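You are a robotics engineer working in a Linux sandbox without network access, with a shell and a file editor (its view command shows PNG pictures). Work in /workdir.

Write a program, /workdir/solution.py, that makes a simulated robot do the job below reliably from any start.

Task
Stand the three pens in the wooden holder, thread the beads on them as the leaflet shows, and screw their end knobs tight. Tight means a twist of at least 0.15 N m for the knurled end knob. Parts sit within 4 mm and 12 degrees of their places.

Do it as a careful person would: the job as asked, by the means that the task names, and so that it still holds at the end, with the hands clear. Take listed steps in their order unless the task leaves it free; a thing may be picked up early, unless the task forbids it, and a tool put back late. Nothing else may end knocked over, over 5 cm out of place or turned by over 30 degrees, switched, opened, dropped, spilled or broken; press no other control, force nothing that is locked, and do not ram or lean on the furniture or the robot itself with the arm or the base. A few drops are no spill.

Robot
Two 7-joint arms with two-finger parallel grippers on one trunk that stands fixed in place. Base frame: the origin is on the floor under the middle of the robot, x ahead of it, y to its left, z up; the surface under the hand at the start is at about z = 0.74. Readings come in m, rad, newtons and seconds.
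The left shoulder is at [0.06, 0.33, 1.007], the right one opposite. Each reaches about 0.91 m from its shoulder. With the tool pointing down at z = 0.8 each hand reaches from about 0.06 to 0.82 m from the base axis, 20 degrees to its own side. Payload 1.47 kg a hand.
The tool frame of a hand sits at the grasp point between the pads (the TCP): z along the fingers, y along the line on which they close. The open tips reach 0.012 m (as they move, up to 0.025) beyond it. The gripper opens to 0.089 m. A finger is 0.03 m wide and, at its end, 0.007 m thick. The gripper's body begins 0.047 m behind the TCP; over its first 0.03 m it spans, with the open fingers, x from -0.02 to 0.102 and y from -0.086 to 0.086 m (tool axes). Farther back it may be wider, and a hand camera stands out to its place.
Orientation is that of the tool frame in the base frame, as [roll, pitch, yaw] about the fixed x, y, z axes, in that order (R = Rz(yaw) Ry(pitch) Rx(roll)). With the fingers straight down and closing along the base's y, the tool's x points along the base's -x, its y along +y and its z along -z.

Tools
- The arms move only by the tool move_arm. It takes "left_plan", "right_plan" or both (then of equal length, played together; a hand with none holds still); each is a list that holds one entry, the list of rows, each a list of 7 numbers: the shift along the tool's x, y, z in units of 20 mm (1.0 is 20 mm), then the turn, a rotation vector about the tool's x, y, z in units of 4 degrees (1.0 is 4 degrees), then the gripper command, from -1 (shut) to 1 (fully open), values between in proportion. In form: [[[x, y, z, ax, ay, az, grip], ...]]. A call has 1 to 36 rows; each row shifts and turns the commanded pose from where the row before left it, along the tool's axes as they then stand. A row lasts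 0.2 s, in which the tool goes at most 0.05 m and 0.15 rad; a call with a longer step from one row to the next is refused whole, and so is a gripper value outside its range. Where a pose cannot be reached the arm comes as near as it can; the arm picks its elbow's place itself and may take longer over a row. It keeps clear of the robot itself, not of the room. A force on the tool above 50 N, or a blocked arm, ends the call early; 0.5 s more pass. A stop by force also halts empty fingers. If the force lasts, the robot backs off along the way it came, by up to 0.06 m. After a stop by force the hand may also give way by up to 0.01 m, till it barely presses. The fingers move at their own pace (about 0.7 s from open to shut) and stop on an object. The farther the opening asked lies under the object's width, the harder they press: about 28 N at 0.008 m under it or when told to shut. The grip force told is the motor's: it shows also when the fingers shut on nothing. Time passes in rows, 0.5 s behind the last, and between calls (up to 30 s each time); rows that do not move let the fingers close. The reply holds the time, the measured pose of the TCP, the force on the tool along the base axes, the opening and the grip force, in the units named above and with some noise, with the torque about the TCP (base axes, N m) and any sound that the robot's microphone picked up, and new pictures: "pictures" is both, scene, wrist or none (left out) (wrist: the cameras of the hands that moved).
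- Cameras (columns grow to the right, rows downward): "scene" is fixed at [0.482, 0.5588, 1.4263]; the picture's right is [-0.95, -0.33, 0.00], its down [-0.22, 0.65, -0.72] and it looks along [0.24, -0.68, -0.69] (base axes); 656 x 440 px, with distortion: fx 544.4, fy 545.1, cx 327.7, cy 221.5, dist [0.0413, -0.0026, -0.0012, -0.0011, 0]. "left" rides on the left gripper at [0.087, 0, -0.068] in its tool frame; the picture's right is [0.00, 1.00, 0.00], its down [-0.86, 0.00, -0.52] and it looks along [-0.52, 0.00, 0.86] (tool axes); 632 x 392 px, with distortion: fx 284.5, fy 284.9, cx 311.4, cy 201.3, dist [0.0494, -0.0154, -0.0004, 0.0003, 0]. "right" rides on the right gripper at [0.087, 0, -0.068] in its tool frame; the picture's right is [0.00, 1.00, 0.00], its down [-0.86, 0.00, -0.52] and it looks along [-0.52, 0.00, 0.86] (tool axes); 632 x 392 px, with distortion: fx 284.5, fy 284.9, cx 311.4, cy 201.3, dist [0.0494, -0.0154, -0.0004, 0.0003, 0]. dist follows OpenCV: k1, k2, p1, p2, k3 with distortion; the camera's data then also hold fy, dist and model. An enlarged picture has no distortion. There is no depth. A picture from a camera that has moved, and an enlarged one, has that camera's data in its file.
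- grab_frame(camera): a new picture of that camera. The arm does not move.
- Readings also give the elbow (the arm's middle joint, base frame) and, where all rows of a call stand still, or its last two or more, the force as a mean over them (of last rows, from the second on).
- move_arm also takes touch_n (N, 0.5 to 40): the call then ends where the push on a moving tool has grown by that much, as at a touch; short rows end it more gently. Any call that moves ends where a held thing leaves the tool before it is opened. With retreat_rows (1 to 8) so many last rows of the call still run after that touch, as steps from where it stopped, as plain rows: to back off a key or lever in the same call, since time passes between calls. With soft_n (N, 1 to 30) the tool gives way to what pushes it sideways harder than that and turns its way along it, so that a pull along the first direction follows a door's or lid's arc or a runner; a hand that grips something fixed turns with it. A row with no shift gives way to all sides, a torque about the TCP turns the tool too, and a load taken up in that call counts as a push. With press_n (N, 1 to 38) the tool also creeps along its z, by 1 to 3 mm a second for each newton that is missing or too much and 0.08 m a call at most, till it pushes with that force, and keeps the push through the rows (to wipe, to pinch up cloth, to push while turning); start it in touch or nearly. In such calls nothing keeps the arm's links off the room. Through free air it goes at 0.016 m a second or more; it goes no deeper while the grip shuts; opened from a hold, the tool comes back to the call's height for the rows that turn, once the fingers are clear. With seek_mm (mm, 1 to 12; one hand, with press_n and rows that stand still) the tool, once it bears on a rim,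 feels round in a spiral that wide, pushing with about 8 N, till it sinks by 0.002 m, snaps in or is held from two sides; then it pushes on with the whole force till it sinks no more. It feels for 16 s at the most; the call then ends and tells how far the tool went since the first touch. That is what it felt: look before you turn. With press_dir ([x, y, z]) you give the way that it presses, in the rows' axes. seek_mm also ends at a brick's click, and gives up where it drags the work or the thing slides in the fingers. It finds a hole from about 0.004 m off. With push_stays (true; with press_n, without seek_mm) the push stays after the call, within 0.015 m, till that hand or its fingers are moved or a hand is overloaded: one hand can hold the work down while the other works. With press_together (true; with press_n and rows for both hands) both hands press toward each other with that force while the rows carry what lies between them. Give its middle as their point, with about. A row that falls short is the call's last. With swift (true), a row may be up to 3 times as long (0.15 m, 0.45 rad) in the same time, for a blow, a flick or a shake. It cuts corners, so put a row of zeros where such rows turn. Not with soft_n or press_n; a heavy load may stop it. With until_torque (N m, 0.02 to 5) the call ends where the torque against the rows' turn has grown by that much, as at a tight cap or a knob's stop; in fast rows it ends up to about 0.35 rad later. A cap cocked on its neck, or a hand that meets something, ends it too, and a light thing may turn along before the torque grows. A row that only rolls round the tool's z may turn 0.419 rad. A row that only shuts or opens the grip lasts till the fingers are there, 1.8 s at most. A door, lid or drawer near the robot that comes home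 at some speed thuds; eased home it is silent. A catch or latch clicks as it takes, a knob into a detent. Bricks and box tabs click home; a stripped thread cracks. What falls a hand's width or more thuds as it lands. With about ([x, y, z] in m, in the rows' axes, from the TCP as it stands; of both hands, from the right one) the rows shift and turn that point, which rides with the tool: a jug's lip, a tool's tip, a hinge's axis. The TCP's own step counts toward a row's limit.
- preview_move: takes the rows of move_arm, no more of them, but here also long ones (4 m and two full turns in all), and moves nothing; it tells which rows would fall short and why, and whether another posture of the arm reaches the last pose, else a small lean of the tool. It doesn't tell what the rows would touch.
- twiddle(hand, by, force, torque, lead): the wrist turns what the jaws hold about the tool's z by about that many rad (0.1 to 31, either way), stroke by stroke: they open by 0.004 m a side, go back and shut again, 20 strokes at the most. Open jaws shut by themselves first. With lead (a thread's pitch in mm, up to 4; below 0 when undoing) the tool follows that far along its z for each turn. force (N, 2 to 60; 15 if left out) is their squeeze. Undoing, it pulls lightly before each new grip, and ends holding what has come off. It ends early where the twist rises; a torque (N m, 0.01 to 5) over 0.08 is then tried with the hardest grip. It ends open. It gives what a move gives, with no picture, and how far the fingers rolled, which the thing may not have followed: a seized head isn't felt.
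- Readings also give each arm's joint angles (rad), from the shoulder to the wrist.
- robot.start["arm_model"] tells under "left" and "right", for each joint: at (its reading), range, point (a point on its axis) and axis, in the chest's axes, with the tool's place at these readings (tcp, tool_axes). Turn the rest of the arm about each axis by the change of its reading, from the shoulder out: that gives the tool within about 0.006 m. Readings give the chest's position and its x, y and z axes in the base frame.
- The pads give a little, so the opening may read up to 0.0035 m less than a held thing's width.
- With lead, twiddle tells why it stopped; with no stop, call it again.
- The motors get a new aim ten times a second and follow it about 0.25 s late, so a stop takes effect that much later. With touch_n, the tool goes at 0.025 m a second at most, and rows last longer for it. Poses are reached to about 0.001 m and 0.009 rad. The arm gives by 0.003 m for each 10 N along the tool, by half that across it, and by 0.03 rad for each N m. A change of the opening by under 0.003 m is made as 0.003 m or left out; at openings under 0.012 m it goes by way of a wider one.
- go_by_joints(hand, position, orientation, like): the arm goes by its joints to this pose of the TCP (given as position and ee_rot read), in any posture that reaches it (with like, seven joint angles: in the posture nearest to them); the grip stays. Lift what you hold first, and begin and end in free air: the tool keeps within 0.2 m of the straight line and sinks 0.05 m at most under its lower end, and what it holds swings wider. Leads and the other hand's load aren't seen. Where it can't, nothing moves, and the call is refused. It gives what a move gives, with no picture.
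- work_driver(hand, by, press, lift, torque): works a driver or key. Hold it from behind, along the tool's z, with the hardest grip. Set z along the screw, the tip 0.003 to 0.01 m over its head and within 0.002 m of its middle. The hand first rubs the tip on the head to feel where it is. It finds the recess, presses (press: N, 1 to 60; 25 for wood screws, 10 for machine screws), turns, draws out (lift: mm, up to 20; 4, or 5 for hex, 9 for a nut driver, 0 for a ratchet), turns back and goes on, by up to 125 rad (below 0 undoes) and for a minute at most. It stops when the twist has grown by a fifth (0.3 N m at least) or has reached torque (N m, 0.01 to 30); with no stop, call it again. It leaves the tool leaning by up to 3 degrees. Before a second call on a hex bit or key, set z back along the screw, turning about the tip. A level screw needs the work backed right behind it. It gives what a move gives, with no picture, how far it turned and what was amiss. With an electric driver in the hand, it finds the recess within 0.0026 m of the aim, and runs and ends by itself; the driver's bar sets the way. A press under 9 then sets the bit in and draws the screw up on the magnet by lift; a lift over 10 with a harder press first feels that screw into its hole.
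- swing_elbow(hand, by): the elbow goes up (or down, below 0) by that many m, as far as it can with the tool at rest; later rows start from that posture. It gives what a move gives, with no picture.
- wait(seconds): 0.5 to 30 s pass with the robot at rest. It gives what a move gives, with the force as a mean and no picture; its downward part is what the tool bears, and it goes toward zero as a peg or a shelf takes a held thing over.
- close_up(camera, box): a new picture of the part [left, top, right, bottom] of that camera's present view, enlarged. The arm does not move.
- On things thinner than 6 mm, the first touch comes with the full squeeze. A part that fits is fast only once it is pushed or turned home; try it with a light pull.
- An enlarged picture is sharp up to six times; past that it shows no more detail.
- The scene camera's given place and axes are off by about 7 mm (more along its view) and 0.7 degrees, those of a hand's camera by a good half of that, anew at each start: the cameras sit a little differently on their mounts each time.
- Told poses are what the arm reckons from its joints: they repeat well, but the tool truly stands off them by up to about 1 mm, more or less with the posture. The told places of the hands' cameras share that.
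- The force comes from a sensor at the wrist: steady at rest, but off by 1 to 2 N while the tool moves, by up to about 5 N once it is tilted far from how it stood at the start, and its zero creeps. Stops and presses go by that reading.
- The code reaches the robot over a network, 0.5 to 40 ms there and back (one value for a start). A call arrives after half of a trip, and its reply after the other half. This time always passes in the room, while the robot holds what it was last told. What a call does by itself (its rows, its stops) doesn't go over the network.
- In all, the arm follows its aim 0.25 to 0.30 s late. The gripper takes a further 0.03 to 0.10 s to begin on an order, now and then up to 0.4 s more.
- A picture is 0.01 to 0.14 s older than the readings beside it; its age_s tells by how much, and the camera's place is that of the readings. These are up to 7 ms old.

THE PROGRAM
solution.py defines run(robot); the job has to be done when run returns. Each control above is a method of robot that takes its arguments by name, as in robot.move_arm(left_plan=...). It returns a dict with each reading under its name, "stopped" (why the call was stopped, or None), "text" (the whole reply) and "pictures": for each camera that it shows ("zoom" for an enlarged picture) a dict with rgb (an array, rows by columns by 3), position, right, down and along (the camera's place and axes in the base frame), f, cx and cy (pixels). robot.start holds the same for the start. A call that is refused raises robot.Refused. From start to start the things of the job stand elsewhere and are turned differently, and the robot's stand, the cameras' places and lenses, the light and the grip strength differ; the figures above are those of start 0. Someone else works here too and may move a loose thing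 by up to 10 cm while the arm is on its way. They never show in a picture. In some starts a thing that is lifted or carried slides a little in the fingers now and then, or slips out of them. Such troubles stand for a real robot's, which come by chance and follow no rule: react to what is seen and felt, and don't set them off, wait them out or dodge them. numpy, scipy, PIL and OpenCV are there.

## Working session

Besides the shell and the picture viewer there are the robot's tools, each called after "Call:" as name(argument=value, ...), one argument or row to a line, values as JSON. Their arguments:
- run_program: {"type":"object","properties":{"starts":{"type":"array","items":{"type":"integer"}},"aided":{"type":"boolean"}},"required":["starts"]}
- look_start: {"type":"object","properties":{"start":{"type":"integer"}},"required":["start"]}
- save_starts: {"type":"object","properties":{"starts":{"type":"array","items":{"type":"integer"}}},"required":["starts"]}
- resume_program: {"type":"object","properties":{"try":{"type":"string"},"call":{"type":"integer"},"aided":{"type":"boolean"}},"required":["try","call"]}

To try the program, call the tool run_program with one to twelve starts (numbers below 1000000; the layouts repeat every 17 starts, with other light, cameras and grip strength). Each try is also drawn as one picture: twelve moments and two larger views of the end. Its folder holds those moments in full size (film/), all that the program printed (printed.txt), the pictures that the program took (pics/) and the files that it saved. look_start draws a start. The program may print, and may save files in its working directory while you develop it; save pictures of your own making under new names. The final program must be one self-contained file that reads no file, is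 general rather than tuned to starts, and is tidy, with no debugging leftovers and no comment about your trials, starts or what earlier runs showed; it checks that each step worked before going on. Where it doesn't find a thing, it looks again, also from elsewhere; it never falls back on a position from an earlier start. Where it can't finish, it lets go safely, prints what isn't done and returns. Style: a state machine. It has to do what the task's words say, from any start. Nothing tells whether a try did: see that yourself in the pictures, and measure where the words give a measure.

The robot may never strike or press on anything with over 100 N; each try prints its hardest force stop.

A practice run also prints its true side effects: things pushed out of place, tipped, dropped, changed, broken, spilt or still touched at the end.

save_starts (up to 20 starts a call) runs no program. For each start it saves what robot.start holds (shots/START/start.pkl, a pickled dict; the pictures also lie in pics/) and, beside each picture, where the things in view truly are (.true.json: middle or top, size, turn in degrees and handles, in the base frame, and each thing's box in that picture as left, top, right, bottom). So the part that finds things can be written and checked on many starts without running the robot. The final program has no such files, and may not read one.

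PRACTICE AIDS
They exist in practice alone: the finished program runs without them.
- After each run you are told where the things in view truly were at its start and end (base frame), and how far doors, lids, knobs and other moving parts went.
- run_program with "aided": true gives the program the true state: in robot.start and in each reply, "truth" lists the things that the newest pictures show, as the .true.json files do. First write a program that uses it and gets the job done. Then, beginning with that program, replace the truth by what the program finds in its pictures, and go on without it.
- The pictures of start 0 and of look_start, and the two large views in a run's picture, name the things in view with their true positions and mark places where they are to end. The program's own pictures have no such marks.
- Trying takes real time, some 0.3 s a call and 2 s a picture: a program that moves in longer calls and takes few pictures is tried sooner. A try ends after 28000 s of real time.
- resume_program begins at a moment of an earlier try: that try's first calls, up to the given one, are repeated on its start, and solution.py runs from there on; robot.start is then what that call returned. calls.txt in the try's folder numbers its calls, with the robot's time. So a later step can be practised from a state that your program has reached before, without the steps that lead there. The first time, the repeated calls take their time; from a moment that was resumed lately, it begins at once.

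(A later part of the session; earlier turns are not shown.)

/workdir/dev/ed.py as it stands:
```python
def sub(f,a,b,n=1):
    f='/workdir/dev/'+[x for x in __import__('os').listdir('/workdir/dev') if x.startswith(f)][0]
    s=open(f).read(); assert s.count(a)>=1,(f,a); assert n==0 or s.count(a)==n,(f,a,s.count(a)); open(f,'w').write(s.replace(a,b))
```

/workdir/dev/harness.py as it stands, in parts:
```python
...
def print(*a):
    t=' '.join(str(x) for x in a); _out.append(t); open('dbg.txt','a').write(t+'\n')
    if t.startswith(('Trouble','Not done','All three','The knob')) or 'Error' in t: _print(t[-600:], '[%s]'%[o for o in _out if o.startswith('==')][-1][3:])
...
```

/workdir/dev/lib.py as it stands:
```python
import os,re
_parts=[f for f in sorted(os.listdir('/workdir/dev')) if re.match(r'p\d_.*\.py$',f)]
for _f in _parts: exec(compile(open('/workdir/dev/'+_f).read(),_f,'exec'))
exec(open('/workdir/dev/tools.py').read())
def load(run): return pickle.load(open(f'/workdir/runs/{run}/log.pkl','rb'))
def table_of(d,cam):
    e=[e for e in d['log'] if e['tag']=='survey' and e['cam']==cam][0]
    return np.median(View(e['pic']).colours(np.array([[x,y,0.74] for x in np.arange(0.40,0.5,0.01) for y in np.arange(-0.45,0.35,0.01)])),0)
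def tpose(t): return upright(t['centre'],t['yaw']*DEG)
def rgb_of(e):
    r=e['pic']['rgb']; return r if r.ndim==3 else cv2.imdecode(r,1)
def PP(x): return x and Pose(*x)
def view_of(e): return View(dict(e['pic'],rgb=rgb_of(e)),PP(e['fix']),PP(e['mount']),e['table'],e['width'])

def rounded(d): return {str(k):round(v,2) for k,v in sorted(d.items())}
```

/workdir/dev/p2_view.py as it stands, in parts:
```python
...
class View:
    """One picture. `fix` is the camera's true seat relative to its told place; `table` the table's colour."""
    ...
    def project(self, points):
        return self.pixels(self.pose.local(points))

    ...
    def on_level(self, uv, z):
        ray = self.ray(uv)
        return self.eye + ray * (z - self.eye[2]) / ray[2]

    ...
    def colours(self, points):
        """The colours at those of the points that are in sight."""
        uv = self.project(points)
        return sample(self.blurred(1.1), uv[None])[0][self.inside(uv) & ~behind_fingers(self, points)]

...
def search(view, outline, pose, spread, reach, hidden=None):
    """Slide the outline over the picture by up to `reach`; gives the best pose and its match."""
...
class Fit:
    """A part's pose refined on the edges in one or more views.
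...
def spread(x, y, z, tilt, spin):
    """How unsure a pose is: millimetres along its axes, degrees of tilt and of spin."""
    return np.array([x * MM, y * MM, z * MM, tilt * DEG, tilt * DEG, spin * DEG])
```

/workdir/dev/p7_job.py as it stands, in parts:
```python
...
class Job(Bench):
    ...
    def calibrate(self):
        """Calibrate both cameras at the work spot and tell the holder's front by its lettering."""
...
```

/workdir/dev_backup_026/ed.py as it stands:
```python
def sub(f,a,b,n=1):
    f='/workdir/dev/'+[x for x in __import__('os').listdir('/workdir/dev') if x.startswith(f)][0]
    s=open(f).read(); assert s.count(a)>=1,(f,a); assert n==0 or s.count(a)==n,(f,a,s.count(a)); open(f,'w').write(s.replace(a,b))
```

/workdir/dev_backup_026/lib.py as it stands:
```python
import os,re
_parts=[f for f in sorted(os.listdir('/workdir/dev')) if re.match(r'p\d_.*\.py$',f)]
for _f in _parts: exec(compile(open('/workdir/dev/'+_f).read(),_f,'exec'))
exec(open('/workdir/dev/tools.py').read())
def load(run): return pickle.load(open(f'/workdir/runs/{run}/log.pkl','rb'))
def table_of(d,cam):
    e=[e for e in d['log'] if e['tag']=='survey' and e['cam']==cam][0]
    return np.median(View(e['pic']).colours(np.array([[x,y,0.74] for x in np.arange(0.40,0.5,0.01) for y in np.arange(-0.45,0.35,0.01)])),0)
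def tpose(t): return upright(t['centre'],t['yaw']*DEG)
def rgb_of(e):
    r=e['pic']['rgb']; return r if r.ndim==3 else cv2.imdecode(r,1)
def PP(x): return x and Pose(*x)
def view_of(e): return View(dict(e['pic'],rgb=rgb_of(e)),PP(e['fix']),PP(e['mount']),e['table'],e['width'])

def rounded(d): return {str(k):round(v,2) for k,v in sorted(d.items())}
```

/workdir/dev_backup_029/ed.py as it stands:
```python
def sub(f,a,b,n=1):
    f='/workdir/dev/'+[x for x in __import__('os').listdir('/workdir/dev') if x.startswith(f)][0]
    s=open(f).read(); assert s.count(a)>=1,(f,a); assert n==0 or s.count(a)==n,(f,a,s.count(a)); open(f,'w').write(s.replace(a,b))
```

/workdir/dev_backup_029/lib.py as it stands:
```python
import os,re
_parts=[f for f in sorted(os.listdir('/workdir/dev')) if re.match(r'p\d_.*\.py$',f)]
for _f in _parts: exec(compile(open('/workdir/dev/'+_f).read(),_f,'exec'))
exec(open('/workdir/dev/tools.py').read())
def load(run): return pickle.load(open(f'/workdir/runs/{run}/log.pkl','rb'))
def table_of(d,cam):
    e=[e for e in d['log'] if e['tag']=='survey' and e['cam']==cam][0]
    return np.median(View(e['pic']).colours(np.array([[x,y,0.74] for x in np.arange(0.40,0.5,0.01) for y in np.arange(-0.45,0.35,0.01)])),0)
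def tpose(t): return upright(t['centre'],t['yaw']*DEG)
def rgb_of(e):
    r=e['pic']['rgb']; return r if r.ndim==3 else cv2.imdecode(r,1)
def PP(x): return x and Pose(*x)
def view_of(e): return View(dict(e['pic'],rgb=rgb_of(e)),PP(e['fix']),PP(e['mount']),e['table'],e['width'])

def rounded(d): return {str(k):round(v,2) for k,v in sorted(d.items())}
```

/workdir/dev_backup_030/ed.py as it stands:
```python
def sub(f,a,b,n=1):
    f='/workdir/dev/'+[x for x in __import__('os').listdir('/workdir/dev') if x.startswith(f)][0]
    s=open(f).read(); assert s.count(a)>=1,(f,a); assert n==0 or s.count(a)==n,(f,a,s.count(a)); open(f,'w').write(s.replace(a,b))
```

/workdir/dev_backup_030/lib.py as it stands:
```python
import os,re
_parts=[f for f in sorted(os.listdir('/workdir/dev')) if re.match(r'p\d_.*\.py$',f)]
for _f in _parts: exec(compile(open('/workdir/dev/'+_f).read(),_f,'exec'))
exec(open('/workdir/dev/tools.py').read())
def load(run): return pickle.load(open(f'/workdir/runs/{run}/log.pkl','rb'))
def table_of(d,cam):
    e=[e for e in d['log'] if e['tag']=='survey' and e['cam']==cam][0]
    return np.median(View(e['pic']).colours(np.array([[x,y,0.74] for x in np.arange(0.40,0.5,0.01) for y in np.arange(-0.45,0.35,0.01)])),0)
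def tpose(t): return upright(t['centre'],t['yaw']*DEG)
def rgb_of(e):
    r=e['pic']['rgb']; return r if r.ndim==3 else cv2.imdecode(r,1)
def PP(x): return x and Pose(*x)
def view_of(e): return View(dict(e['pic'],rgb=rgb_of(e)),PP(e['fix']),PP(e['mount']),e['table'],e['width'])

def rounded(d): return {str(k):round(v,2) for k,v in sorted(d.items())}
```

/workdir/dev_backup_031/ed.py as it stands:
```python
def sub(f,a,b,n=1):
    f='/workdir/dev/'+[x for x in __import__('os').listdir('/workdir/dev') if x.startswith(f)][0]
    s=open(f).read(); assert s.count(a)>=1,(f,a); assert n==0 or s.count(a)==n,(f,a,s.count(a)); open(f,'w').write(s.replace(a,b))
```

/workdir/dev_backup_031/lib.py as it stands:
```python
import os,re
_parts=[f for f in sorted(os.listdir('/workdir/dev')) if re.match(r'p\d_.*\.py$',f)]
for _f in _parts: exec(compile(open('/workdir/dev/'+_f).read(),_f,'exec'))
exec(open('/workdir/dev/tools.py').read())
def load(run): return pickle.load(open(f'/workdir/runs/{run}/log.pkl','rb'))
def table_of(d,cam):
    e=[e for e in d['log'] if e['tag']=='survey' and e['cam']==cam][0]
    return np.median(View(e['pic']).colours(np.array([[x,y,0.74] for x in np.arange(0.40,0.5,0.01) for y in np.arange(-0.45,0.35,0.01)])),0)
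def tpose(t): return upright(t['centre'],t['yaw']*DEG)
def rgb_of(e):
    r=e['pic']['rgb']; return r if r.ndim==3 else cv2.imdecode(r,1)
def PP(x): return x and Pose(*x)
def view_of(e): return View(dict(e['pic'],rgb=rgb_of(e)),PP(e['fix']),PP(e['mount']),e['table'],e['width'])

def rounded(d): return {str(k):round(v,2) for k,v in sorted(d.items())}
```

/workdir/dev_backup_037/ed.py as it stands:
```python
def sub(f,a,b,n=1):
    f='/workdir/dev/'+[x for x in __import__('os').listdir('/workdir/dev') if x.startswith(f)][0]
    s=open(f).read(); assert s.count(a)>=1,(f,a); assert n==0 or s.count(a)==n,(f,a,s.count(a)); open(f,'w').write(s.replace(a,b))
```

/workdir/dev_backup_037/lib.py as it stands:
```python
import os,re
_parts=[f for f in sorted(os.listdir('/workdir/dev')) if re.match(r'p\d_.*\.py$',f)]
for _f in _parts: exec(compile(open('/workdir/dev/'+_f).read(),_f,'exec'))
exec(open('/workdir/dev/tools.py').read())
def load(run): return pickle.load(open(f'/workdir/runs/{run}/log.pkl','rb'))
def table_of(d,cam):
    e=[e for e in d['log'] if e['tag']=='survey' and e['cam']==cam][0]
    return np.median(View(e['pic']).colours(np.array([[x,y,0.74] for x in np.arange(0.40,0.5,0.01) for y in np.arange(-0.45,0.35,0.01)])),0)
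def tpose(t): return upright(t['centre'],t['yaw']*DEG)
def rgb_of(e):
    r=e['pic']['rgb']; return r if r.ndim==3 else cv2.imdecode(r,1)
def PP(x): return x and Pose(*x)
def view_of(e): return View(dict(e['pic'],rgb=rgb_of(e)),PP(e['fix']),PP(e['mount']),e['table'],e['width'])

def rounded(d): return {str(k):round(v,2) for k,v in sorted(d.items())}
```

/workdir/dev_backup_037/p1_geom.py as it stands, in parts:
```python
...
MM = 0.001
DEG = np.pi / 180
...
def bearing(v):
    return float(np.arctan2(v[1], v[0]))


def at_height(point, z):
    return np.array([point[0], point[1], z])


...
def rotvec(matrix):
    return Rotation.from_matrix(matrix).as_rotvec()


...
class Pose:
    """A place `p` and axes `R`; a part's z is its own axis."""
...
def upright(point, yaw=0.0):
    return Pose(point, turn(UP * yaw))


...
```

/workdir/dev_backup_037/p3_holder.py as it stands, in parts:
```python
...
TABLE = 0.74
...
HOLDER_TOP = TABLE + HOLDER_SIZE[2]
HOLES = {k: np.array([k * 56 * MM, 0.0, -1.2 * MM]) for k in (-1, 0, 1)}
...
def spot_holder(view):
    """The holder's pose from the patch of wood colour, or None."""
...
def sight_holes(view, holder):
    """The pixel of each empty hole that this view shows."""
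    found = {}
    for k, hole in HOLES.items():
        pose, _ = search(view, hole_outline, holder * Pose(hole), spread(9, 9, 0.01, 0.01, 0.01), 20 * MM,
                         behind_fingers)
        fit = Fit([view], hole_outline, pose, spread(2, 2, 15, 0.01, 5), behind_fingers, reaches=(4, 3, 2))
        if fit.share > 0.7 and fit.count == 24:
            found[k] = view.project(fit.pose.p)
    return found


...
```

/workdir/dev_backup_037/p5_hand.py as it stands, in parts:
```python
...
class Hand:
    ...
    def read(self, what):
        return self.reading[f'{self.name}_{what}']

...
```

```bash
cd /workdir; cat dev/p5_hand.py; cat tile.py
```

```text
# ------------------------------------------------------------------ a hand

FULL_OPENING = 0.0889
FINGERTIP = 0.024       # how far the nearly shut fingers reach past the TCP
MAX_ROWS = 36
ARM_LENGTH = 0.649      # shoulder to wrist, stretched
WRIST_BACK = 0.247      # from the TCP back to the wrist, along the tool
WRIST_ASIDE = 0.076     # and across the tool
WRIST_RADIUS = 0.043
CAMERA_BLOCK = (0.0, 0.104, -1, 0.028, -0.1, -0.047)
BODY_BLOCK = (-0.055, 0.055, -1, 0.055, -0.26, -0.083)


class Trouble(Exception):
    """A step did not go as planned; the state machine looks again and starts it anew."""


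class Hand:
    """One arm with its gripper and camera."""

    def __init__(self, robot, name):
        self.robot, self.name = robot, name
        self.side = 1 if name == 'left' else -1
        start = robot.start
        chest = Pose(start['chest position'], np.transpose(start['chest axes']))
        self.shoulder = chest(start['arm_model'][name]['point'][0])
        self.reading = start
        self.aim = self.pose
        self.opening = FULL_OPENING
        self.held = None                # pose of the held thing in the tool's axes
        self.unsure = False             # it has slid so that this pose is not known
        self.fix = Pose([0, 0, 0])
        self.blank = View(start['pictures'][name])
        self.table = self.blank.table
        self.mount_samples = []
        self.view_of(start['pictures'][name])

    # readings

    def read(self, what):
        return self.reading[f'{self.name}_{what}']

    @property
    def pose(self):
        return Pose(self.read('position'), Rotation.from_euler('xyz', self.read('ee_rot')).as_matrix())

    @property
    def width(self):
        return self.read('grip_width')

    @property
    def holding(self):
        return self.opening == 0 and self.width > 8 * MM

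    @property
    def level(self):
        """Whether the fingers point sideways rather than down."""
        return self.aim.axis[2] > -0.8

    def call(self, control, **arguments):
        try:
            self.reading = getattr(self.robot, control)(**arguments)
        except self.robot.Refused as refusal:
            raise Trouble(f'{control} was refused: {refusal}')
        return self.reading['stopped']

    # camera

    @property
    def mount(self):
        return CAMERA_MOUNT.nudged(np.median(self.mount_samples, 0))

    @property
    def camera(self):
        return self.pose * self.mount * self.fix

    def view_of(self, picture):
        if len(self.mount_samples) < 25:
            seen = (self.pose * CAMERA_MOUNT).inverse() * View(picture).told
            self.mount_samples.append(np.r_[seen.p, rotvec(seen.R)])
        return View(picture, self.fix, self.mount, self.table, self.width)

    def look(self, point=None, span=None):
        """A picture; with `point`, enlarged so that it is about `span` high around that point."""
        if point is None:
            return self.view_of(self.robot.grab_frame(camera=self.name)['pictures'][self.name])
        local = self.camera.local(point)
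        size = self.blank.size
        zoom = np.clip(size[1] * max(local[2], 0.02) / (self.blank.focal[1] * span), 1.05, 6)
        half = np.round(size / zoom / 2)
        middle = np.clip(np.round(self.blank.pixels(local)), half, size - half)
        box = [int(v) for v in np.r_[middle - half, middle + half]]
        return self.view_of(self.robot.close_up(camera=self.name, box=box)['pictures']['zoom'])

    def viewpoint(self, point, azimuth, distance, right=0.0, down=-0.3, pitch=0.0):
        """A tool pose in reach that shows `point` at that distance and that place in the picture."""
        for more in np.arange(0, 56, 5) * DEG:
            axes = tool_axes(azimuth, pitch + more)
            pose = Pose(point - axes @ CAMERA_MOUNT(np.array([right, down, 1.0]) * distance), axes)
            if self.can_reach(pose):
                return pose
        return None

    # reach

    def stretch(self, pose):
        """The length of arm that this pose needs."""
        to_shoulder = pose.local(self.shoulder) + [0, 0, WRIST_BACK]
        return float(np.hypot(to_shoulder[2], norm(to_shoulder[:2]) - WRIST_ASIDE))

    def outward(self, point):
        return bearing(point - self.shoulder)

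    def twist(self, pose):
        """How far the camera's side is turned from the way that the arm points."""
        return wrap(bearing(np.cross(pose.R[:, 1], -UP)) - self.outward(pose([0, 0, -WRIST_BACK / 2])))

    def azimuth(self, pose):
        """The camera's side, counted so that the last joint never passes its end."""
        return self.outward(pose([0, 0, -WRIST_BACK / 2])) + self.twist(pose)

    def can_reach(self, pose, spare=8 * MM):
        return 0.24 < self.stretch(pose) < ARM_LENGTH - spare and abs(self.twist(pose)) < 140 * DEG

    def raised(self, pose, z):
        """The pose at that height or above, drawn in as far as the arm's length asks."""
        if pose.p[2] >= z:
            return pose
        pose = Pose(at_height(pose.p, z), pose.R)
        while self.stretch(pose) > ARM_LENGTH - 3 * MM:
            pose = pose.shifted(-2 * MM * heading(self.outward(pose([0, 0, -WRIST_BACK]))))
        return pose

    def clearance(self, pose, points, opening=None):
        """The least distance between the hand at that pose and the points (x, y, z, radius)."""
        half = (self.opening if opening is None else opening) / 2
        blocks = [(-FINGER_HALF_WIDTH, FINGER_HALF_WIDTH, half + inner, half + outer, low, high)
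                  for inner, outer, low, high in FINGER_BLOCKS]
        blocks += [(-0.022, 0.022, -1, half + 0.045, -0.085, -0.047), CAMERA_BLOCK, BODY_BLOCK]
        if self.holding:
            blocks.append((-0.012, 0.012, -1, 0.012, 0.0, 0.03))
        local = pose.local(points[:, :3])[:, None]
        local[..., 1] = np.abs(local[..., 1])
        blocks = np.array(blocks)
        outside = np.maximum(np.maximum(blocks[:, ::2] - local, local - blocks[:, 1::2]), 0)
        return float((np.linalg.norm(outside, axis=-1) - points[:, 3:]).min())

    # motion

    def path(self, stops, step):
        """Poses from the present aim through the stops, one for each row."""
        poses = [self.aim]
        for end in stops:
            start = poses[-1]
            a0, a1 = self.azimuth(start), self.azimuth(end)
            lean0, lean1 = turn(-UP * a0) @ start.R, turn(-UP * a1) @ end.R
            lean = rotvec(lean0.T @ lean1)
            count = max(1, int(np.ceil(max(norm(end.p - start.p) / step, np.hypot(a1 - a0, norm(lean)) / 0.12))))
            poses += [Pose(start.p + t * (end.p - start.p), turn(UP * (a0 + t * (a1 - a0))) @ lean0 @ turn(t * lean))
                      for t in np.arange(1, count + 1) / count]
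        return poses

    def send(self, steps, **options):
        grip = float(np.clip(2 * self.opening / FULL_OPENING - 1, -1, 1))
        rows = [[float(v) for v in np.r_[step.p / 0.02, rotvec(step.R) / (4 * DEG), grip]] for step in steps]
        return self.call('move_arm', **{f'{self.name}_plan': [rows]}, **options)

    def move(self, *stops, step=0.03, settle=1, **options):
        """Go through the poses; gives the reason if the move was stopped on the way."""
        poses = self.path(stops, step)
        poses += poses[-1:] * settle
        for first in range(0, len(poses) - 1, MAX_ROWS):
            batch = poses[first:first + MAX_ROWS + 1]
            stopped = self.send([a.inverse() * b for a, b in zip(batch, batch[1:])], **options)
            error = batch[-1].inverse() * self.pose
            astray = 'press_n' not in options and (norm(error.p) > 6 * MM or norm(rotvec(error.R)) > 3 * DEG)
            if stopped or astray:
                self.aim = self.pose
                return stopped or 'the pose is out of reach'
            self.aim = batch[-1]
        if 'press_n' in options:
            self.aim = self.pose
        elif 'touch_n' not in options:
            self.aim = self.aim.nudged(0.3 * np.r_[error.p, rotvec(error.R)])
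        return None

    def go(self, *stops, **options):
        """A move that has to arrive."""
        stopped = self.move(*stops, **options)
        if stopped:
            raise Trouble(f'{self.name} arm: {stopped}')

    def roll(self, angle, push=0.0, **options):
        """Push on a little and turn clockwise about the tool's axis; gives the turn and why it ended early."""
        if abs(angle) < DEG:
            return 0.0, None
        before = self.azimuth(self.aim)
        count = int(np.ceil(abs(angle) / 0.41))
        stopped = self.send([Pose(UP * push)] + [upright([0, 0, 0], angle / count)] * count, **options)
        self.aim = self.pose if stopped else self.aim * upright(UP * push, angle)
        return before - self.azimuth(self.aim), stopped

    def lift_elbow(self, limit=0.39):
        """Swing the elbow back up once it has strayed out to the side or in to the trunk."""
        if not 0.12 < self.read('elbow')[1] * self.side < limit:
            was = self.read('elbow')  #DBG
            self.call('swing_elbow', hand=self.name, by=0.15)
            print('   elbow', self.name, was, self.read('elbow'), (self.pose.p - self.aim.p) / MM)  #DBG
            self.aim = self.pose

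    def unwind(self):
        """With the upper arm upright, turn its two joints back, so that the elbow can later lean forward."""
        self.lift_elbow(0.375)
        joints = list(self.read('joint angles'))
        if abs(joints[0]) > 0.9:
            joints[:3] = 0.0, joints[1] * np.cos(joints[0]), wrap(joints[0] + joints[2])
            self.swing_to(self.pose, joints)

    def swing_to(self, pose, joints):
        """Go to the pose by the joints, in the posture nearest to these; tells whether there was a way."""
        was = self.read('joint angles')  #DBG
        try:
            self.call('go_by_joints', hand=self.name, position=pose.p.tolist(), like=[float(angle) for angle in joints],
                      orientation=Rotation.from_matrix(pose.R).as_euler('xyz').tolist())
        except Trouble:
            print('   swing refused', self.name, was)  #DBG
            return False
        print('   swing', self.name, np.round(was, 1), np.round(self.read('joint angles'), 1), self.read('elbow'), (self.pose.p - pose.p) / MM)  #DBG
        self.aim = self.pose
        return norm(self.aim.p - pose.p) < 0.01

    def grip(self, opening):
        self.opening = opening
        self.send([Pose([0, 0, 0])])

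    def back_off(self, distance):
        self.go(self.aim * Pose([0, 0, -distance]), step=0.012)

    def rise(self, z):
        self.go(self.raised(self.aim, z), step=0.012)
import sys, numpy as np, cv2
from PIL import Image
# usage: tile.py out cols scale files...
out,cols,sc=sys.argv[1],int(sys.argv[2]),float(sys.argv[3])
ims=[]
for f in sys.argv[4:]:
    im=np.array(Image.open(f).convert('RGB'))
    im=np.clip(im.astype(float)*min(2.5,225/np.percentile(im,99)),0,255).astype(np.uint8)
    if sc!=1: im=cv2.resize(im,None,fx=sc,fy=sc,interpolation=cv2.INTER_AREA if sc<1 else cv2.INTER_CUBIC)
    cv2.putText(im,f.split('/')[-1][:-4],(3,14),0,0.45,(255,0,0),1)
    ims.append(im)
H=max(i.shape[0] for i in ims);W=max(i.shape[1] for i in ims)
ims=[np.pad(i,((0,H-i.shape[0]),(0,W-i.shape[1]),(0,0))) for i in ims]
while len(ims)%cols: ims.append(np.zeros_like(ims[0]))
Image.fromarray(np.vstack([np.hstack(ims[i:i+cols]) for i in range(0,len(ims),cols)])).save(out)
```

```bash
cd /workdir; P=runs/037_start1000/pics; python tile.py v/a.png 4 0.55 $P/063_zoom.png $P/065_zoom.png $P/068_zoom.png $P/070_zoom.png $P/220_zoom.png $P/223_zoom.png $P/225_zoom.png $P/227_zoom.png $P/048_zoom.png $P/050_zoom.png $P/053_zoom.png $P/055_zoom.png
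cat > dev/t33.py <<'E'
import json,sys
exec(open('/workdir/dev/lib.py').read())
from PIL import Image
P='/workdir/runs/037_start1000/pics/'
def V(n):
    d=json.load(open(P+n+'.json')); d['rgb']=np.array(Image.open(P+n+'.png').convert('RGB')); return View(d,opening=0.02)
v=V('078_right')
v0=V('011_right')
patch = np.mgrid[0.36:0.5:0.01, -0.3:0.3:0.01, TABLE:1].reshape(3, -1).T
v.table=np.median(v0.colours(patch),0)
h=spot_holder(v); print(h.p, bearing(h.R[:,0])/DEG)
for grp in (['048','050','053','055','058'],['063','065','068','070'],['105','107','109','112'],['144','147','149','151'],['183','185','187','190'],['220','223','225','227']):
    vs=[V(g+'_zoom') for g in grp]
    for g,w in zip(grp,vs):
        out=[]
        for k,hole in HOLES.items():
            pose,m=search(w, hole_outline, h * Pose(hole), spread(9, 9, 0.01, 0.01, 0.01), 20 * MM, behind_fingers)
            fit = Fit([w], hole_outline, pose, spread(2, 2, 15, 0.01, 5), behind_fingers, reaches=(4, 3, 2))
            out.append((round(m,2),round(fit.share,2),fit.count,np.round((w.on_level(w.project(fit.pose.p),HOLDER_TOP-1.2*MM)-h(hole))[:2]/MM,1)))
        print(g,out)
    f=calibrate(vs,h); print('  ->',f and (f[0].p/MM, rotvec(f[0].R)/DEG, f[2]/MM))
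E
python dev/t33.py
```

```text
Traceback (most recent call last):
  File "/workdir/dev/t33.py", line 11, in <module>
    h=spot_holder(v); print(h.p, bearing(h.R[:,0])/DEG)
                            ^^^
AttributeError: 'NoneType' object has no attribute 'p'
```

View /workdir/v/a.png

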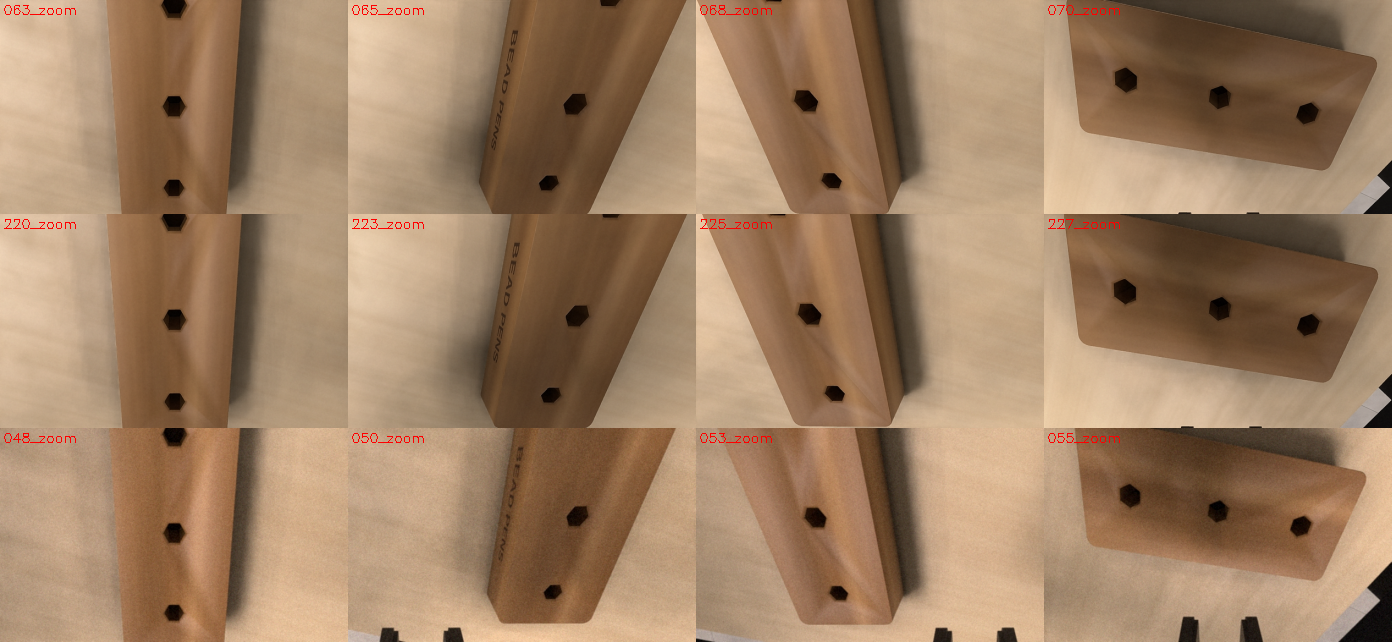

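```bash
cd /workdir; python - <<'E'
import re
s=open('dev/t33.py').read()
s=s.replace("h=spot_holder(v); print(h.p, bearing(h.R[:,0])/DEG)","h=upright([0.415,0.02,HOLDER_TOP],16*DEG)\nf=calibrate([V(g+'_zoom') for g in ['048','050','053','055','058']],h); h=upright(at_height(f[1].p,HOLDER_TOP),bearing(f[1].R[:,0])); print(h.p,bearing(h.R[:,0])/DEG)")
open('dev/t33.py','w').write(s)
E
python dev/t33.py
```

```text
[0.416 0.02  0.782] 15.910965809923805
048 [(0.98, 0.99, 24, array([ 7.3, -2. ])), (0.98, 0.99, 24, array([ 7.3, -1.7])), (0.68, 0.99, 14, array([ 7.5, -1.4]))]
050 [(0.97, 0.99, 24, array([ 6.7, -3. ])), (0.96, 0.99, 24, array([ 7.2, -3. ])), (0.35, 0.63, 14, array([-6.4,  1.5]))]
053 [(0.99, 0.99, 24, array([ 5.4, -1.6])), (0.98, 0.99, 24, array([ 5.5, -1. ])), (0.0, 0.55, 8, array([-0.6,  0.4]))]
055 [(0.98, 0.99, 24, array([-1.3, -7. ])), (0.95, 0.99, 24, array([-0.7, -6.5])), (0.97, 0.99, 24, array([-0.1, -6. ]))]
058 [(0.98, 0.98, 24, array([2.3, 5.5])), (0.98, 1.0, 24, array([2.9, 5.8])), (0.97, 0.97, 24, array([3.6, 6.3]))]
  -> (array([-3.129,  2.74 ,  4.359]), array([-0.477, -0.196,  0.216]), 0.0739834330209999)
063 [(1.0, 0.93, 24, array([-2.6, -0.4])), (0.99, 0.99, 24, array([-0.6, -0.1])), (0.95, 0.97, 13, array([1.2, 0.2]))]
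065 [(0.99, 0.73, 24, array([-2.4, -7.8])), (0.99, 0.64, 24, array([ 0.9, -7.1])), (0.98, 0.94, 6, array([ 3.6, -6. ]))]
068 [(0.99, 0.67, 24, array([-5.6,  6. ])), (0.97, 0.49, 24, array([-2.1,  6.6])), (0.0, 0.53, 8, array([-0.4,  0.2]))]
070 [(0.99, 0.91, 24, array([-5.1, -1.2])), (0.97, 0.99, 24, array([-1.2, -0.4])), (0.96, 0.96, 24, array([2.6, 0.4]))]
  -> None
105 [(0.99, 0.9, 24, array([-3. , -0.4])), (0.99, 0.98, 24, array([-0.8, -0.1])), (0.97, 0.98, 13, array([1.3, 0.2]))]
107 [(0.99, 0.73, 24, array([-2.5, -8. ])), (0.99, 0.61, 24, array([ 1. , -7.2])), (0.92, 1.0, 4, array([ 4. , -7.3]))]
109 [(0.99, 0.61, 24, array([-5.6,  5.9])), (0.98, 0.51, 24, array([-2.1,  6.6])), (0.0, 0.36, 6, array([ 0.3, -0.3]))]
112 [(0.98, 0.91, 24, array([-4.8, -1.8])), (0.95, 0.99, 24, array([-1., -1.])), (0.98, 0.97, 24, array([ 2.8, -0.1]))]
  -> None
144 [(0.99, 0.88, 24, array([-2.7, -0.2])), (0.99, 0.99, 24, array([-0.6,  0.1])), (0.95, 0.99, 14, array([1.3, 0.4]))]
147 [(0.99, 0.7, 24, array([-2.5, -7.4])), (0.97, 0.63, 24, array([ 1. , -6.7])), (0.87, 0.71, 6, array([ 2.9, -6.4]))]
149 [(0.99, 0.67, 24, array([-5.6,  5.7])), (0.98, 0.55, 24, array([-2. ,  6.4])), (0.0, 0.37, 6, array([ 0.3, -0.1]))]
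151 [(0.98, 0.91, 24, array([-5. , -1.7])), (0.96, 0.99, 24, array([-1.1, -0.8])), (0.98, 0.97, 24, array([2.7, 0. ]))]
  -> None
183 [(0.99, 0.88, 24, array([-2.8, -0.5])), (0.99, 0.98, 24, array([-0.7, -0.1])), (0.95, 0.98, 12, array([1.3, 0.2]))]
185 [(0.99, 0.76, 24, array([-2.4, -7.6])), (0.98, 0.58, 24, array([ 1. , -6.9])), (0.97, 0.89, 6, array([ 3.7, -5.8]))]
187 [(0.99, 0.62, 24, array([-5.9,  5.8])), (0.98, 0.52, 24, array([-2.3,  6.6])), (0.82, 0.76, 8, array([-0.3,  6.8]))]
190 [(0.99, 0.89, 24, array([-5. , -1.7])), (0.95, 0.99, 24, array([-1.1, -0.8])), (0.97, 0.98, 24, array([2.7, 0. ]))]
  -> None
220 [(0.99, 0.87, 24, array([-2.9, -0.5])), (0.99, 0.98, 24, array([-0.8, -0.2])), (0.98, 0.99, 12, array([1.1, 0.1]))]
223 [(0.99, 0.75, 24, array([-2.3, -7.9])), (0.98, 0.69, 24, array([ 1. , -7.2])), (0.0, 0.36, 8, array([-0.4, -0.1]))]
225 [(0.99, 0.63, 24, array([-5.8,  5.7])), (0.98, 0.55, 24, array([-2.2,  6.4])), (0.0, 0.4, 6, array([ 0.1, -0.5]))]
227 [(0.99, 0.89, 24, array([-4.9, -1.7])), (0.95, 0.99, 24, array([-0.9, -0.8])), (0.98, 0.98, 24, array([3., 0.]))]
  -> None
```

```bash
cd /workdir; python - <<'E'
exec(open('dev/ed.py').read())
sub('p3',"fit = Fit([view], hole_outline, pose, spread(2, 2, 15, 0.01, 5), behind_fingers, reaches=(4, 3, 2))","fit = Fit([view], hole_outline, pose, spread(20, 20, 20, 0.01, 5), behind_fingers, reaches=(5, 4, 3, 2))")
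s=open('dev/t33.py').read()
s=s.replace("spread(2, 2, 15, 0.01, 5), behind_fingers, reaches=(4, 3, 2)","spread(20, 20, 20, 0.01, 5), behind_fingers, reaches=(5, 4, 3, 2)")
open('dev/t33.py','w').write(s)
E
python dev/t33.py
```

```text
[0.416 0.02  0.782] 15.91397198988323
048 [(0.98, 0.99, 24, array([ 7.3, -2. ])), (0.98, 0.99, 24, array([ 7.3, -1.7])), (0.68, 0.99, 14, array([ 7.5, -1.4]))]
050 [(0.97, 0.99, 24, array([ 6.7, -3. ])), (0.96, 0.99, 24, array([ 7.2, -3. ])), (0.35, 0.66, 16, array([-6.8,  1.5]))]
053 [(0.99, 0.99, 24, array([ 5.4, -1.6])), (0.98, 0.99, 24, array([ 5.5, -1. ])), (0.0, 0.59, 8, array([-0.6,  0.5]))]
055 [(0.98, 0.99, 24, array([-1.3, -7. ])), (0.95, 1.0, 24, array([-0.7, -6.5])), (0.97, 0.99, 24, array([-0.1, -6. ]))]
058 [(0.98, 0.98, 24, array([2.3, 5.5])), (0.98, 1.0, 24, array([2.9, 5.9])), (0.97, 0.98, 24, array([3.6, 6.3]))]
  -> (array([-3.111,  2.735,  4.349]), array([-0.48 , -0.201,  0.216]), 0.07373350731499616)
063 [(1.0, 0.99, 24, array([-2.6, -0.4])), (0.99, 1.0, 24, array([-0.6, -0.1])), (0.95, 0.99, 13, array([1.3, 0.2]))]
065 [(0.99, 0.99, 24, array([-2.6, -7.5])), (0.99, 0.99, 24, array([ 0.8, -6.8])), (0.98, 0.99, 6, array([ 3.9, -6.1]))]
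068 [(0.99, 1.0, 24, array([-5.6,  5.5])), (0.97, 0.99, 24, array([-2. ,  6.2])), (0.0, 0.35, 6, array([ 1.2, -0.2]))]
070 [(0.99, 0.99, 24, array([-5. , -1.3])), (0.97, 1.0, 24, array([-1.2, -0.4])), (0.96, 0.99, 24, array([2.6, 0.4]))]
  -> (array([-0.772, -3.114, 10.338]), array([-0.076,  0.185, -0.166]), 0.043719154421686474)
105 [(0.99, 1.0, 24, array([-3. , -0.4])), (0.99, 1.0, 24, array([-0.8, -0.1])), (0.97, 0.99, 12, array([1.3, 0.2]))]
107 [(0.99, 0.99, 24, array([-2.6, -7.6])), (0.99, 1.0, 24, array([ 0.7, -6.9])), (0.92, 1.0, 4, array([ 3.6, -6.1]))]
109 [(0.99, 1.0, 24, array([-5.6,  5.4])), (0.98, 1.0, 24, array([-2. ,  6.1])), (0.0, 0.36, 6, array([ 0.4, -0.2]))]
112 [(0.98, 0.98, 24, array([-4.7, -1.8])), (0.95, 1.0, 24, array([-1., -1.])), (0.98, 1.0, 24, array([ 2.7, -0.1]))]
  -> (array([-1.076, -2.718, 10.483]), array([ 0.037,  0.33 , -0.145]), 0.050500170588469145)
144 [(0.99, 1.0, 24, array([-2.7, -0.2])), (0.99, 1.0, 24, array([-0.6,  0.1])), (0.95, 1.0, 13, array([1.3, 0.5]))]
147 [(0.99, 0.99, 24, array([-2.5, -7.1])), (0.97, 1.0, 24, array([ 0.8, -6.4])), (0.87, 1.0, 4, array([ 3.7, -5.9]))]
149 [(0.99, 0.99, 24, array([-5.5,  5.2])), (0.98, 1.0, 24, array([-1.9,  5.9])), (0.0, 0.36, 5, array([ 1.3, -1.3]))]
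151 [(0.98, 0.99, 24, array([-4.9, -1.7])), (0.96, 1.0, 24, array([-1.1, -0.8])), (0.98, 0.99, 24, array([2.6, 0. ]))]
  -> (array([-0.993, -2.645, 10.174]), array([-0.021,  0.282, -0.104]), 0.04818363890158639)
183 [(0.99, 1.0, 24, array([-2.7, -0.4])), (0.99, 1.0, 24, array([-0.7, -0.1])), (0.95, 0.99, 12, array([1.4, 0.2]))]
185 [(0.99, 1.0, 24, array([-2.6, -7.3])), (0.98, 1.0, 24, array([ 0.8, -6.6])), (0.97, 0.99, 6, array([ 3.9, -5.9]))]
187 [(0.99, 0.99, 24, array([-5.8,  5.4])), (0.98, 1.0, 24, array([-2.3,  6.1])), (0.82, 0.89, 8, array([-0.6,  6.5]))]
190 [(0.99, 0.99, 24, array([-4.9, -1.7])), (0.95, 1.0, 24, array([-1.1, -0.8])), (0.97, 1.0, 24, array([ 2.7, -0. ]))]
  -> (array([-0.371, -2.74 , 10.422]), array([-0.028,  0.108, -0.104]), 0.029217923184171428)
220 [(0.99, 1.0, 24, array([-2.9, -0.5])), (0.99, 1.0, 24, array([-0.8, -0.2])), (0.98, 1.0, 12, array([1.2, 0.1]))]
223 [(0.99, 1.0, 24, array([-2.5, -7.7])), (0.98, 1.0, 24, array([ 0.9, -6.9])), (0.0, 0.33, 8, array([-0.5, -0.2]))]
225 [(0.99, 1.0, 24, array([-5.8,  5.2])), (0.98, 1.0, 24, array([-2.1,  6. ])), (0.0, 0.21, 4, array([1.7, 0.5]))]
227 [(0.99, 0.98, 24, array([-4.7, -1.7])), (0.95, 0.99, 24, array([-0.9, -0.8])), (0.97, 1.0, 24, array([2.9, 0. ]))]
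  -> (array([-1.016, -2.815, 10.441]), array([ 0.024,  0.302, -0.091]), 0.03584412470500209)
```

```bash
cd /workdir; cat dev/p4_parts.py; sed -n 1,30p dev/p1_geom.py
```

```text
# ------------------------------------------------------------------ beads and knobs
# Their pose is their middle, with z along the bore.

BEAD_COLOURS = ('white', 'pink', 'red', 'orange', 'yellow', 'green', 'blue')
PART_HEIGHT = 16 * MM
TRAY_FLOOR = TABLE + 4 * MM
PETAL_CENTRE = 0.517        # a petal is a circle around this share of the flower's radius


class Turned:
    """The outline of a bead or knob, from its profile (radius, z) and the rings on it, in mm."""

    def __init__(self, profile, rings, petals=0):
        profile = np.array(profile, float) * MM
        self.rings, self.petals = rings, petals
        self.radius = profile[:, 0].max()
        steps = np.linspace(0, len(profile) - 1, 25)
        radius, z = (np.interp(steps, np.arange(len(profile)), column)[:, None] for column in profile.T)
        a = np.arange(180) * 2 * DEG
        if petals:
            off = wrap(a, 2 * np.pi / petals)
            along, across = PETAL_CENTRE * np.cos(off), PETAL_CENTRE * np.sin(off)
            radius = radius * (along + np.sqrt((1 - PETAL_CENTRE) ** 2 - across ** 2))
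        self.surface = np.stack([radius * np.cos(a), radius * np.sin(a), z + 0 * a], -1).reshape(-1, 3)

    def half_width(self, pose):
        """Half the gap that the fingers need round it at that pose."""
        return self.radius if abs(pose.axis[2]) > 0.9 else np.linalg.norm(self.surface, axis=1).max()

    def best_way_up(self, pose):
        """The same pose, but with a bead's axis upward: its two ends are alike."""
        return other_way_up(pose) if self is not KNOB and pose.axis[2] < 0 else pose

    def __call__(self, eye):
        return self.silhouette(eye) + self.marks(eye)

    def marks(self, eye):
        return [ring(name, radius * MM, z * MM, 20) for name, radius, z, widest in self.rings
                if angle_between(eye - UP * z * MM, UP * z) < widest * DEG]

    def silhouette(self, eye, sectors=100):
        seen = self.surface @ frame_along(eye)
        flat = seen[:, :2] / (norm(eye) - seen[:, 2:])
        sector = (np.arctan2(flat[:, 1], flat[:, 0]) / (2 * np.pi) * sectors + sectors).astype(int) % sectors
        order = np.lexsort((np.linalg.norm(flat, axis=1), sector))
        rim = self.surface[order[np.r_[np.diff(sector[order]) > 0, True]]]
        return [('rim', rim[::2], unit(np.roll(rim, -1, 0) - np.roll(rim, 1, 0))[::2])]

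    def standing(self):
        return [turn(UP * yaw) for yaw in (np.arange(6) * 12 * DEG if self.petals else [0.0])]

    def toppled(self):
        """Every other way in which it may have come to rest."""
        tilts = {ROUND: (30, 50, 70, 90), FLOWER: (90,), KNOB: (90, 135, 180)}[self]
        return [frame_along(heading(yaw) * np.sin(tilt * DEG) + UP * np.cos(tilt * DEG), UP) @ spin
                for tilt in tilts for yaw in np.arange(16 if tilt < 180 else 1) * 22.5 * DEG
                for spin in self.standing()[::3]]


def both_ends(*rings):
    return [(name, radius, end * z, widest) for end in (1, -1) for name, radius, z, widest in rings]


BORE = both_ends(('mouth', 3.35, 8.0, 70), ('bore', 2.12, 6.85, 40))
ROUND = Turned([(9.5 * np.cos(a), 9.5 * np.sin(a)) for a in np.linspace(-1, 1, 25)],
               BORE + both_ends(('flat', 5.27, 8.0, 70)))
FLOWER = Turned([(7.75, -8), (11.13, -6), (11.6, -3), (11.94, 0), (11.6, 3), (11.13, 6), (7.75, 8)], BORE, petals=5)
KNOB = Turned([(6.3, -8), (6.9, -7.4), (6.9, 2.85), (6.7, 4.05), (2.96, 8)],
              [('flat', 2.96, 8, 70), ('shoulder', 6.7, 4.05, 45)])


def within_reach(point):
    """Whether the point is on that part of the table where a hand has room to work."""
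    return 0.3 < point[0] < 0.88 and abs(point[1]) < 0.475


def peaks(score, least, apart, count):
    """The (row, column) of the highest tops of a map."""
    tops = np.argwhere((score >= cv2.dilate(score, np.ones((apart, apart), np.uint8))) & (score > least))
    return sorted(tops, key=lambda top: -score[tuple(top)])[:count]


def lumps(plan, cell_map, least, count):
    """The places where the map is high on a patch of about a bead's size and low all round it."""
    r = np.hypot(*np.mgrid[-11:12, -11:12]) * plan.step
    disc, around = r < 8.5 * MM, (r > 16 * MM) & (r < 22 * MM)
    kernel = (disc / disc.sum() - 2 * around / around.sum()).astype(np.float32)
    score = cv2.filter2D(np.where(plan.seen, cell_map, 0.15).astype(np.float32), -1, kernel)
    spots = [plan.point(top[::-1]) for top in peaks(score * plan.seen, least, 11, 3 * count)]
    return [spot for spot in spots if within_reach(spot)][:count]


def likely_spots(view, colour):
    """Where a part of that colour may lie: patches of the colour, then small things not unlike it."""
    plan = Plan(view, TRAY_FLOOR + 10 * MM, *DESK, step=2 * MM)
    unlike = np.linalg.norm(cv2.blur(plan.tint, (5, 5))[..., 1:] - TINTS[colour], axis=-1)
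    things = [spot for spot in lumps(plan, plan.edges(), 0.2, 25) if plan.at(unlike, spot[None])[0] < 0.45]
    return (lumps(plan, likeness(plan.tint, colour), 0.15, 4) if colour in BEAD_COLOURS else []) + things[:6]


def outline_spots(view, shape):
    """Where in an enlarged picture the standing shape's outline matches."""
    z = TRAY_FLOOR + PART_HEIGHT / 2
    middle = view.on_level(view.size / 2, z)
    shrink = int(np.clip(round(view.scale(middle) * 0.4 * MM), 1, 3))
    total, shifts = Trace(view, shape, Pose(middle)).match_map(view.size[0] / 2, shrink)
    tops = peaks(total, 0.25, int(view.scale(middle) * 16 * MM / shrink), 3)
    return [view.on_level(view.size / 2 + shifts[top[::-1]], z) for top in tops]


def fit_upright(view, shape, start, reach):
    """A fit that keeps about the height and the axis of `start`."""
    found, _ = search(view, shape, start, spread(5, 5, 5, 0.01, 0.01), reach, behind_fingers)
    poses = Pose(view.on_level(view.project(found.p), start.p[2]), start.R), start
    return max((Fit([view], shape, pose, spread(3, 3, 3, 1, 10 if shape.petals else 0.01), behind_fingers)
                for pose in poses), key=lambda fit: fit.score)


def fit_tilted(view, shape, start, reach):
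    """A fit whose place is first taken from the silhouette, and its tilt from the rings inside it."""
    pose, _ = search(view, shape.silhouette, start, spread(2, 2, 3, 0.01, 0.01), reach, behind_fingers)
    if shape.marks(pose.local(view.eye)):
        pose, _ = search(view, shape.marks, pose, spread(0.01, 0.01, 0.01, 10, 0.01), 1.5 * MM, behind_fingers)
    return Fit([view], shape, pose, spread(1.5, 1.5, 3, 5, 5 if shape.petals else 0.01), behind_fingers)


def fit_resting(view, shape, point, orientations, reach):
    """The best fit of a shape that rests near that point in one of these orientations."""
    fits = [(fit_upright if axes[2, 2] > 0.99 else fit_tilted)(view, shape, Pose(point, axes), reach)
            for axes in orientations]
    return max(fits, key=lambda fit: fit.merit)


def fit_held(view, shape, was):
    """The best fit of a shape that was at that pose in the fingers and may have slid or tipped since."""
    tilts = [heading(way) * size * DEG for size, count in ((0, 1), (12, 8), (24, 12), (38, 12))
             for way in np.arange(count) * 2 * np.pi / count]
    fits = [fit_tilted(view, shape, Pose(was.p, turn(view.tool.R @ tilt) @ was.R), 8 * MM) for tilt in tilts]
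    return max(fits, key=lambda fit: fit.score + 2 * (fit is fits[0]))


def colour_at(view, point):
    """The name of the colour of the bead at that point."""
    facing = Pose(point, frame_along(view.eye - point))
    points = np.vstack([ring('', radius * MM, 0.0, 16)[1] for radius in (4, 5.5, 7)])
    tint = np.median(view.tint(sample(view.blurred(1.1), view.project(facing(points))[None])[0]), 0)
    likes = {colour: float(likeness(tint, colour)) for colour in BEAD_COLOURS}
    print('      tint', tint, max(likes, key=likes.get), round(max(likes.values()), 2))  #DBG
    return max(likes, key=likes.get) if max(likes.values()) > 0.001 else None


def identify(view, shape, point):
    """The pose of the part near that point if it has that shape, be it standing or toppled."""
    shapes = ROUND, FLOWER, KNOB
    fits = [(rival, fit_resting(view, rival, point, rival.standing(), 13 * MM)) for rival in shapes]
    if max(fit.match for _, fit in fits) < 0.7:
        fits += [(rival, fit_resting(view, rival, point, rival.toppled(), 13 * MM)) for rival in shapes]
    best, fit = max(fits, key=lambda pair: pair[1].merit)
    print('   candidate', point, [(round(f.match, 2), round(f.score)) for _, f in fits], fit.pose.p, fit.pose.axis)  #DBG
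    return fit.pose if best is shape and fit.match > 0.6 and fit.count > 25 else None


# ------------------------------------------------------------------ pens
# A pen's pose is its tip, with z towards the rod and two corners of the barrel along y.

PEN_COLOURS = ('pink', 'teal', 'purple')        # left to right, seen from the holder's lettered side
BARREL = 13 * MM, 82 * MM
COLLAR_TOP = 86 * MM
PEN_LENGTH = 140 * MM
PEN_SEATED = TABLE + 6 * MM         # height of the tip in the holder
ON_RIM = HOLDER_TOP - PEN_SEATED - BARREL[0]      # how much higher it is with the barrel on the hole's rim
PEN_ON_RAILS = TABLE + 18 * MM      # height of its axis
PEN_CORNERS = np.vstack([hexagon(12 * MM, z) for z in BARREL] + [[0, 0, 0], [0, 0, PEN_LENGTH]])


def pen_outline(eye):
    corners = hexagon(12 * MM)
    facing = [np.dot(eye - corners[i], corners[i] + corners[i - 1]) > 0 for i in range(6)]
    edges = flanks('rod', 1.5 * MM, COLLAR_TOP + 8 * MM, PEN_LENGTH - 2 * MM, eye, 7)
    for i in range(6):
        if facing[i] != facing[(i + 1) % 6]:
            edges.append(line('barrel', corners[i] + UP * (BARREL[0] + 2 * MM), corners[i] + UP * BARREL[1], 20))
        if facing[i]:
            for z, shrink in ((BARREL[0] - MM, 0.85), (BARREL[1], 1.0)):
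                edges.append(line('end', shrink * corners[i - 1] + UP * z, shrink * corners[i] + UP * z, 3))
    if eye[2] > COLLAR_TOP + 10 * MM:
        edges.append(ring('collar', 5.6 * MM, COLLAR_TOP, 12))
    for side in (1, -1):
        across = heading(bearing(eye) + side * np.pi / 2)
        edges.append(line('cone', across * 0.6 * MM, across * 4.4 * MM + UP * 10 * MM, 5))
    return edges


def pen_spots(view, colour):
    """Middle and direction of each barrel-sized patch of that colour."""
    plan = Plan(view, PEN_ON_RAILS, *DESK, step=2 * MM)
    like = np.sqrt(likeness(plan.tint, colour)) * plan.seen
    rows, columns = np.mgrid[-26:27, -26:27] * plan.step
    yaws, scores = np.arange(0, 180, 4) * DEG, []
    for yaw in yaws:
        along = np.abs(columns * np.cos(yaw) + rows * np.sin(yaw))
        across = np.abs(rows * np.cos(yaw) - columns * np.sin(yaw))
        inside = (along < 35 * MM) & (across < 6.5 * MM)
        around = (along < 48 * MM) & (across < 20 * MM) & ((along > 38 * MM) | (across > 10 * MM))
        scores.append(cv2.filter2D(like, -1, (inside / inside.sum() - 2 * around / around.sum()).astype(np.float32)))
    return [(plan.point(top[::-1]), yaws[np.argmax(scores, 0)[tuple(top)]])
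            for top in peaks(np.max(scores, 0), 0.25, 25, 3)]


def lying_pen(middle, yaw):
    return Pose(middle - heading(yaw) * np.mean(BARREL), frame_along(heading(yaw), UP))


def fit_lying_pen(view, pen):
    pose, _ = search(view, pen_outline, pen, spread(0.01, 6, 6, 0.01, 0.01), 8 * MM, behind_fingers)
    return Fit([view], pen_outline, pose, [6 * MM, 4 * MM, 4 * MM, 4 * DEG, 1.5 * DEG, 2 * DEG], behind_fingers,
               reaches=(10, 7, 4, 3, 2))


def fit_slanted_pen(views, pen):
    """The best fit, in pictures from two places, of a pen that may lie with one end up."""
    middle, fits = Pose([0, 0, np.mean(BARREL)]), []
    for slant in np.arange(-12, 13, 6) * DEG:
        pose = pen * middle * Pose([0, 0, 0], turn([0, slant, 0])) * middle.inverse()
        for view in views:
            pose, _ = search(view, pen_outline, pose, spread(6, 6, 6, 0.01, 0.01), 8 * MM, behind_fingers)
        fits.append(Fit(views, pen_outline, pose, spread(6, 4, 4, 4, 5), behind_fingers, reaches=(10, 10, 7, 4, 3, 2)))
    return max(fits, key=lambda fit: fit.share)


def end_for_end(pen):
    return lying_pen(pen([0, 0, np.mean(BARREL)]), bearing(-pen.axis))


def rod_contrast(view, pen):
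    """How clearly a thin line shows where this pose has the rod."""
    across, along = np.meshgrid(np.arange(-7, 7.1, 0.5) * MM, np.arange(COLLAR_TOP + 5 * MM, PEN_LENGTH, 2 * MM))
    points = pen(along[..., None] * UP) + across[..., None] * unit(np.cross(pen.axis, view.eye - pen.p))
    uv = view.project(points)
    seen = (view.inside(uv) & ~behind_fingers(view, points)).all(1)
    if seen.sum() < 5:
        return 0.0
    tone = sample(view.tones(0.8)[..., 0], uv[seen])
    return float(np.abs(np.median(2 * tone[:, 10:-10] - tone[:, 5:-15] - tone[:, 15:-5], 0)).max())


def pen_colour(view, pen):
    """Which pen's colour the barrel has."""
    points = pen(np.outer(np.linspace(0.02, 0.075, 12), UP))
    tint = np.median(view.tint(sample(view.blurred(1.1), view.project(points)[None])[0]), 0)
    return min(PEN_COLOURS, key=lambda colour: norm(tint[1:] - TINTS[colour]))


def fit_standing_pen(view, pen):
    def hidden(view, points):
        return behind_fingers(view, points) | (points[:, 2] < HOLDER_TOP + 2 * MM)

    pose, _ = search(view, pen_outline, pen, spread(3, 3, 3, 0.01, 0.01), 5 * MM, hidden)
    return Fit([view], pen_outline, pose, spread(1.5, 1.5, 4, 1, 4), hidden, prior=pen)


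def rod_outline(eye, length):
    """The top `length` of a rod, in axes at its top."""
    edges = [ring('top', 0.85 * MM, 0.0, 12), ring('edge', 1.5 * MM, -0.7 * MM, 10, bearing(eye) + np.pi / 2, np.pi)]
    return edges + flanks('rod', 1.5 * MM, -length, -1.5 * MM, eye, 10)
"""Beaded pens: stand three pens in the holder, thread the beads, screw the knobs tight.

All lengths are in metres and all angles in radians, in the robot's base frame.
"""
import itertools

import cv2
import numpy as np
from scipy.optimize import least_squares
from scipy.spatial.transform import Rotation

MM = 0.001
DEG = np.pi / 180
UP = np.array([0.0, 0.0, 1.0])


# ------------------------------------------------------------------ geometry

def unit(v):
    v = np.asarray(v, float)
    return v / np.maximum(np.linalg.norm(v, axis=-1, keepdims=True), 1e-12)


def norm(v):
    return float(np.linalg.norm(v))


def wrap(angle, period=2 * np.pi):
    return (angle + period / 2) % period - period / 2
```

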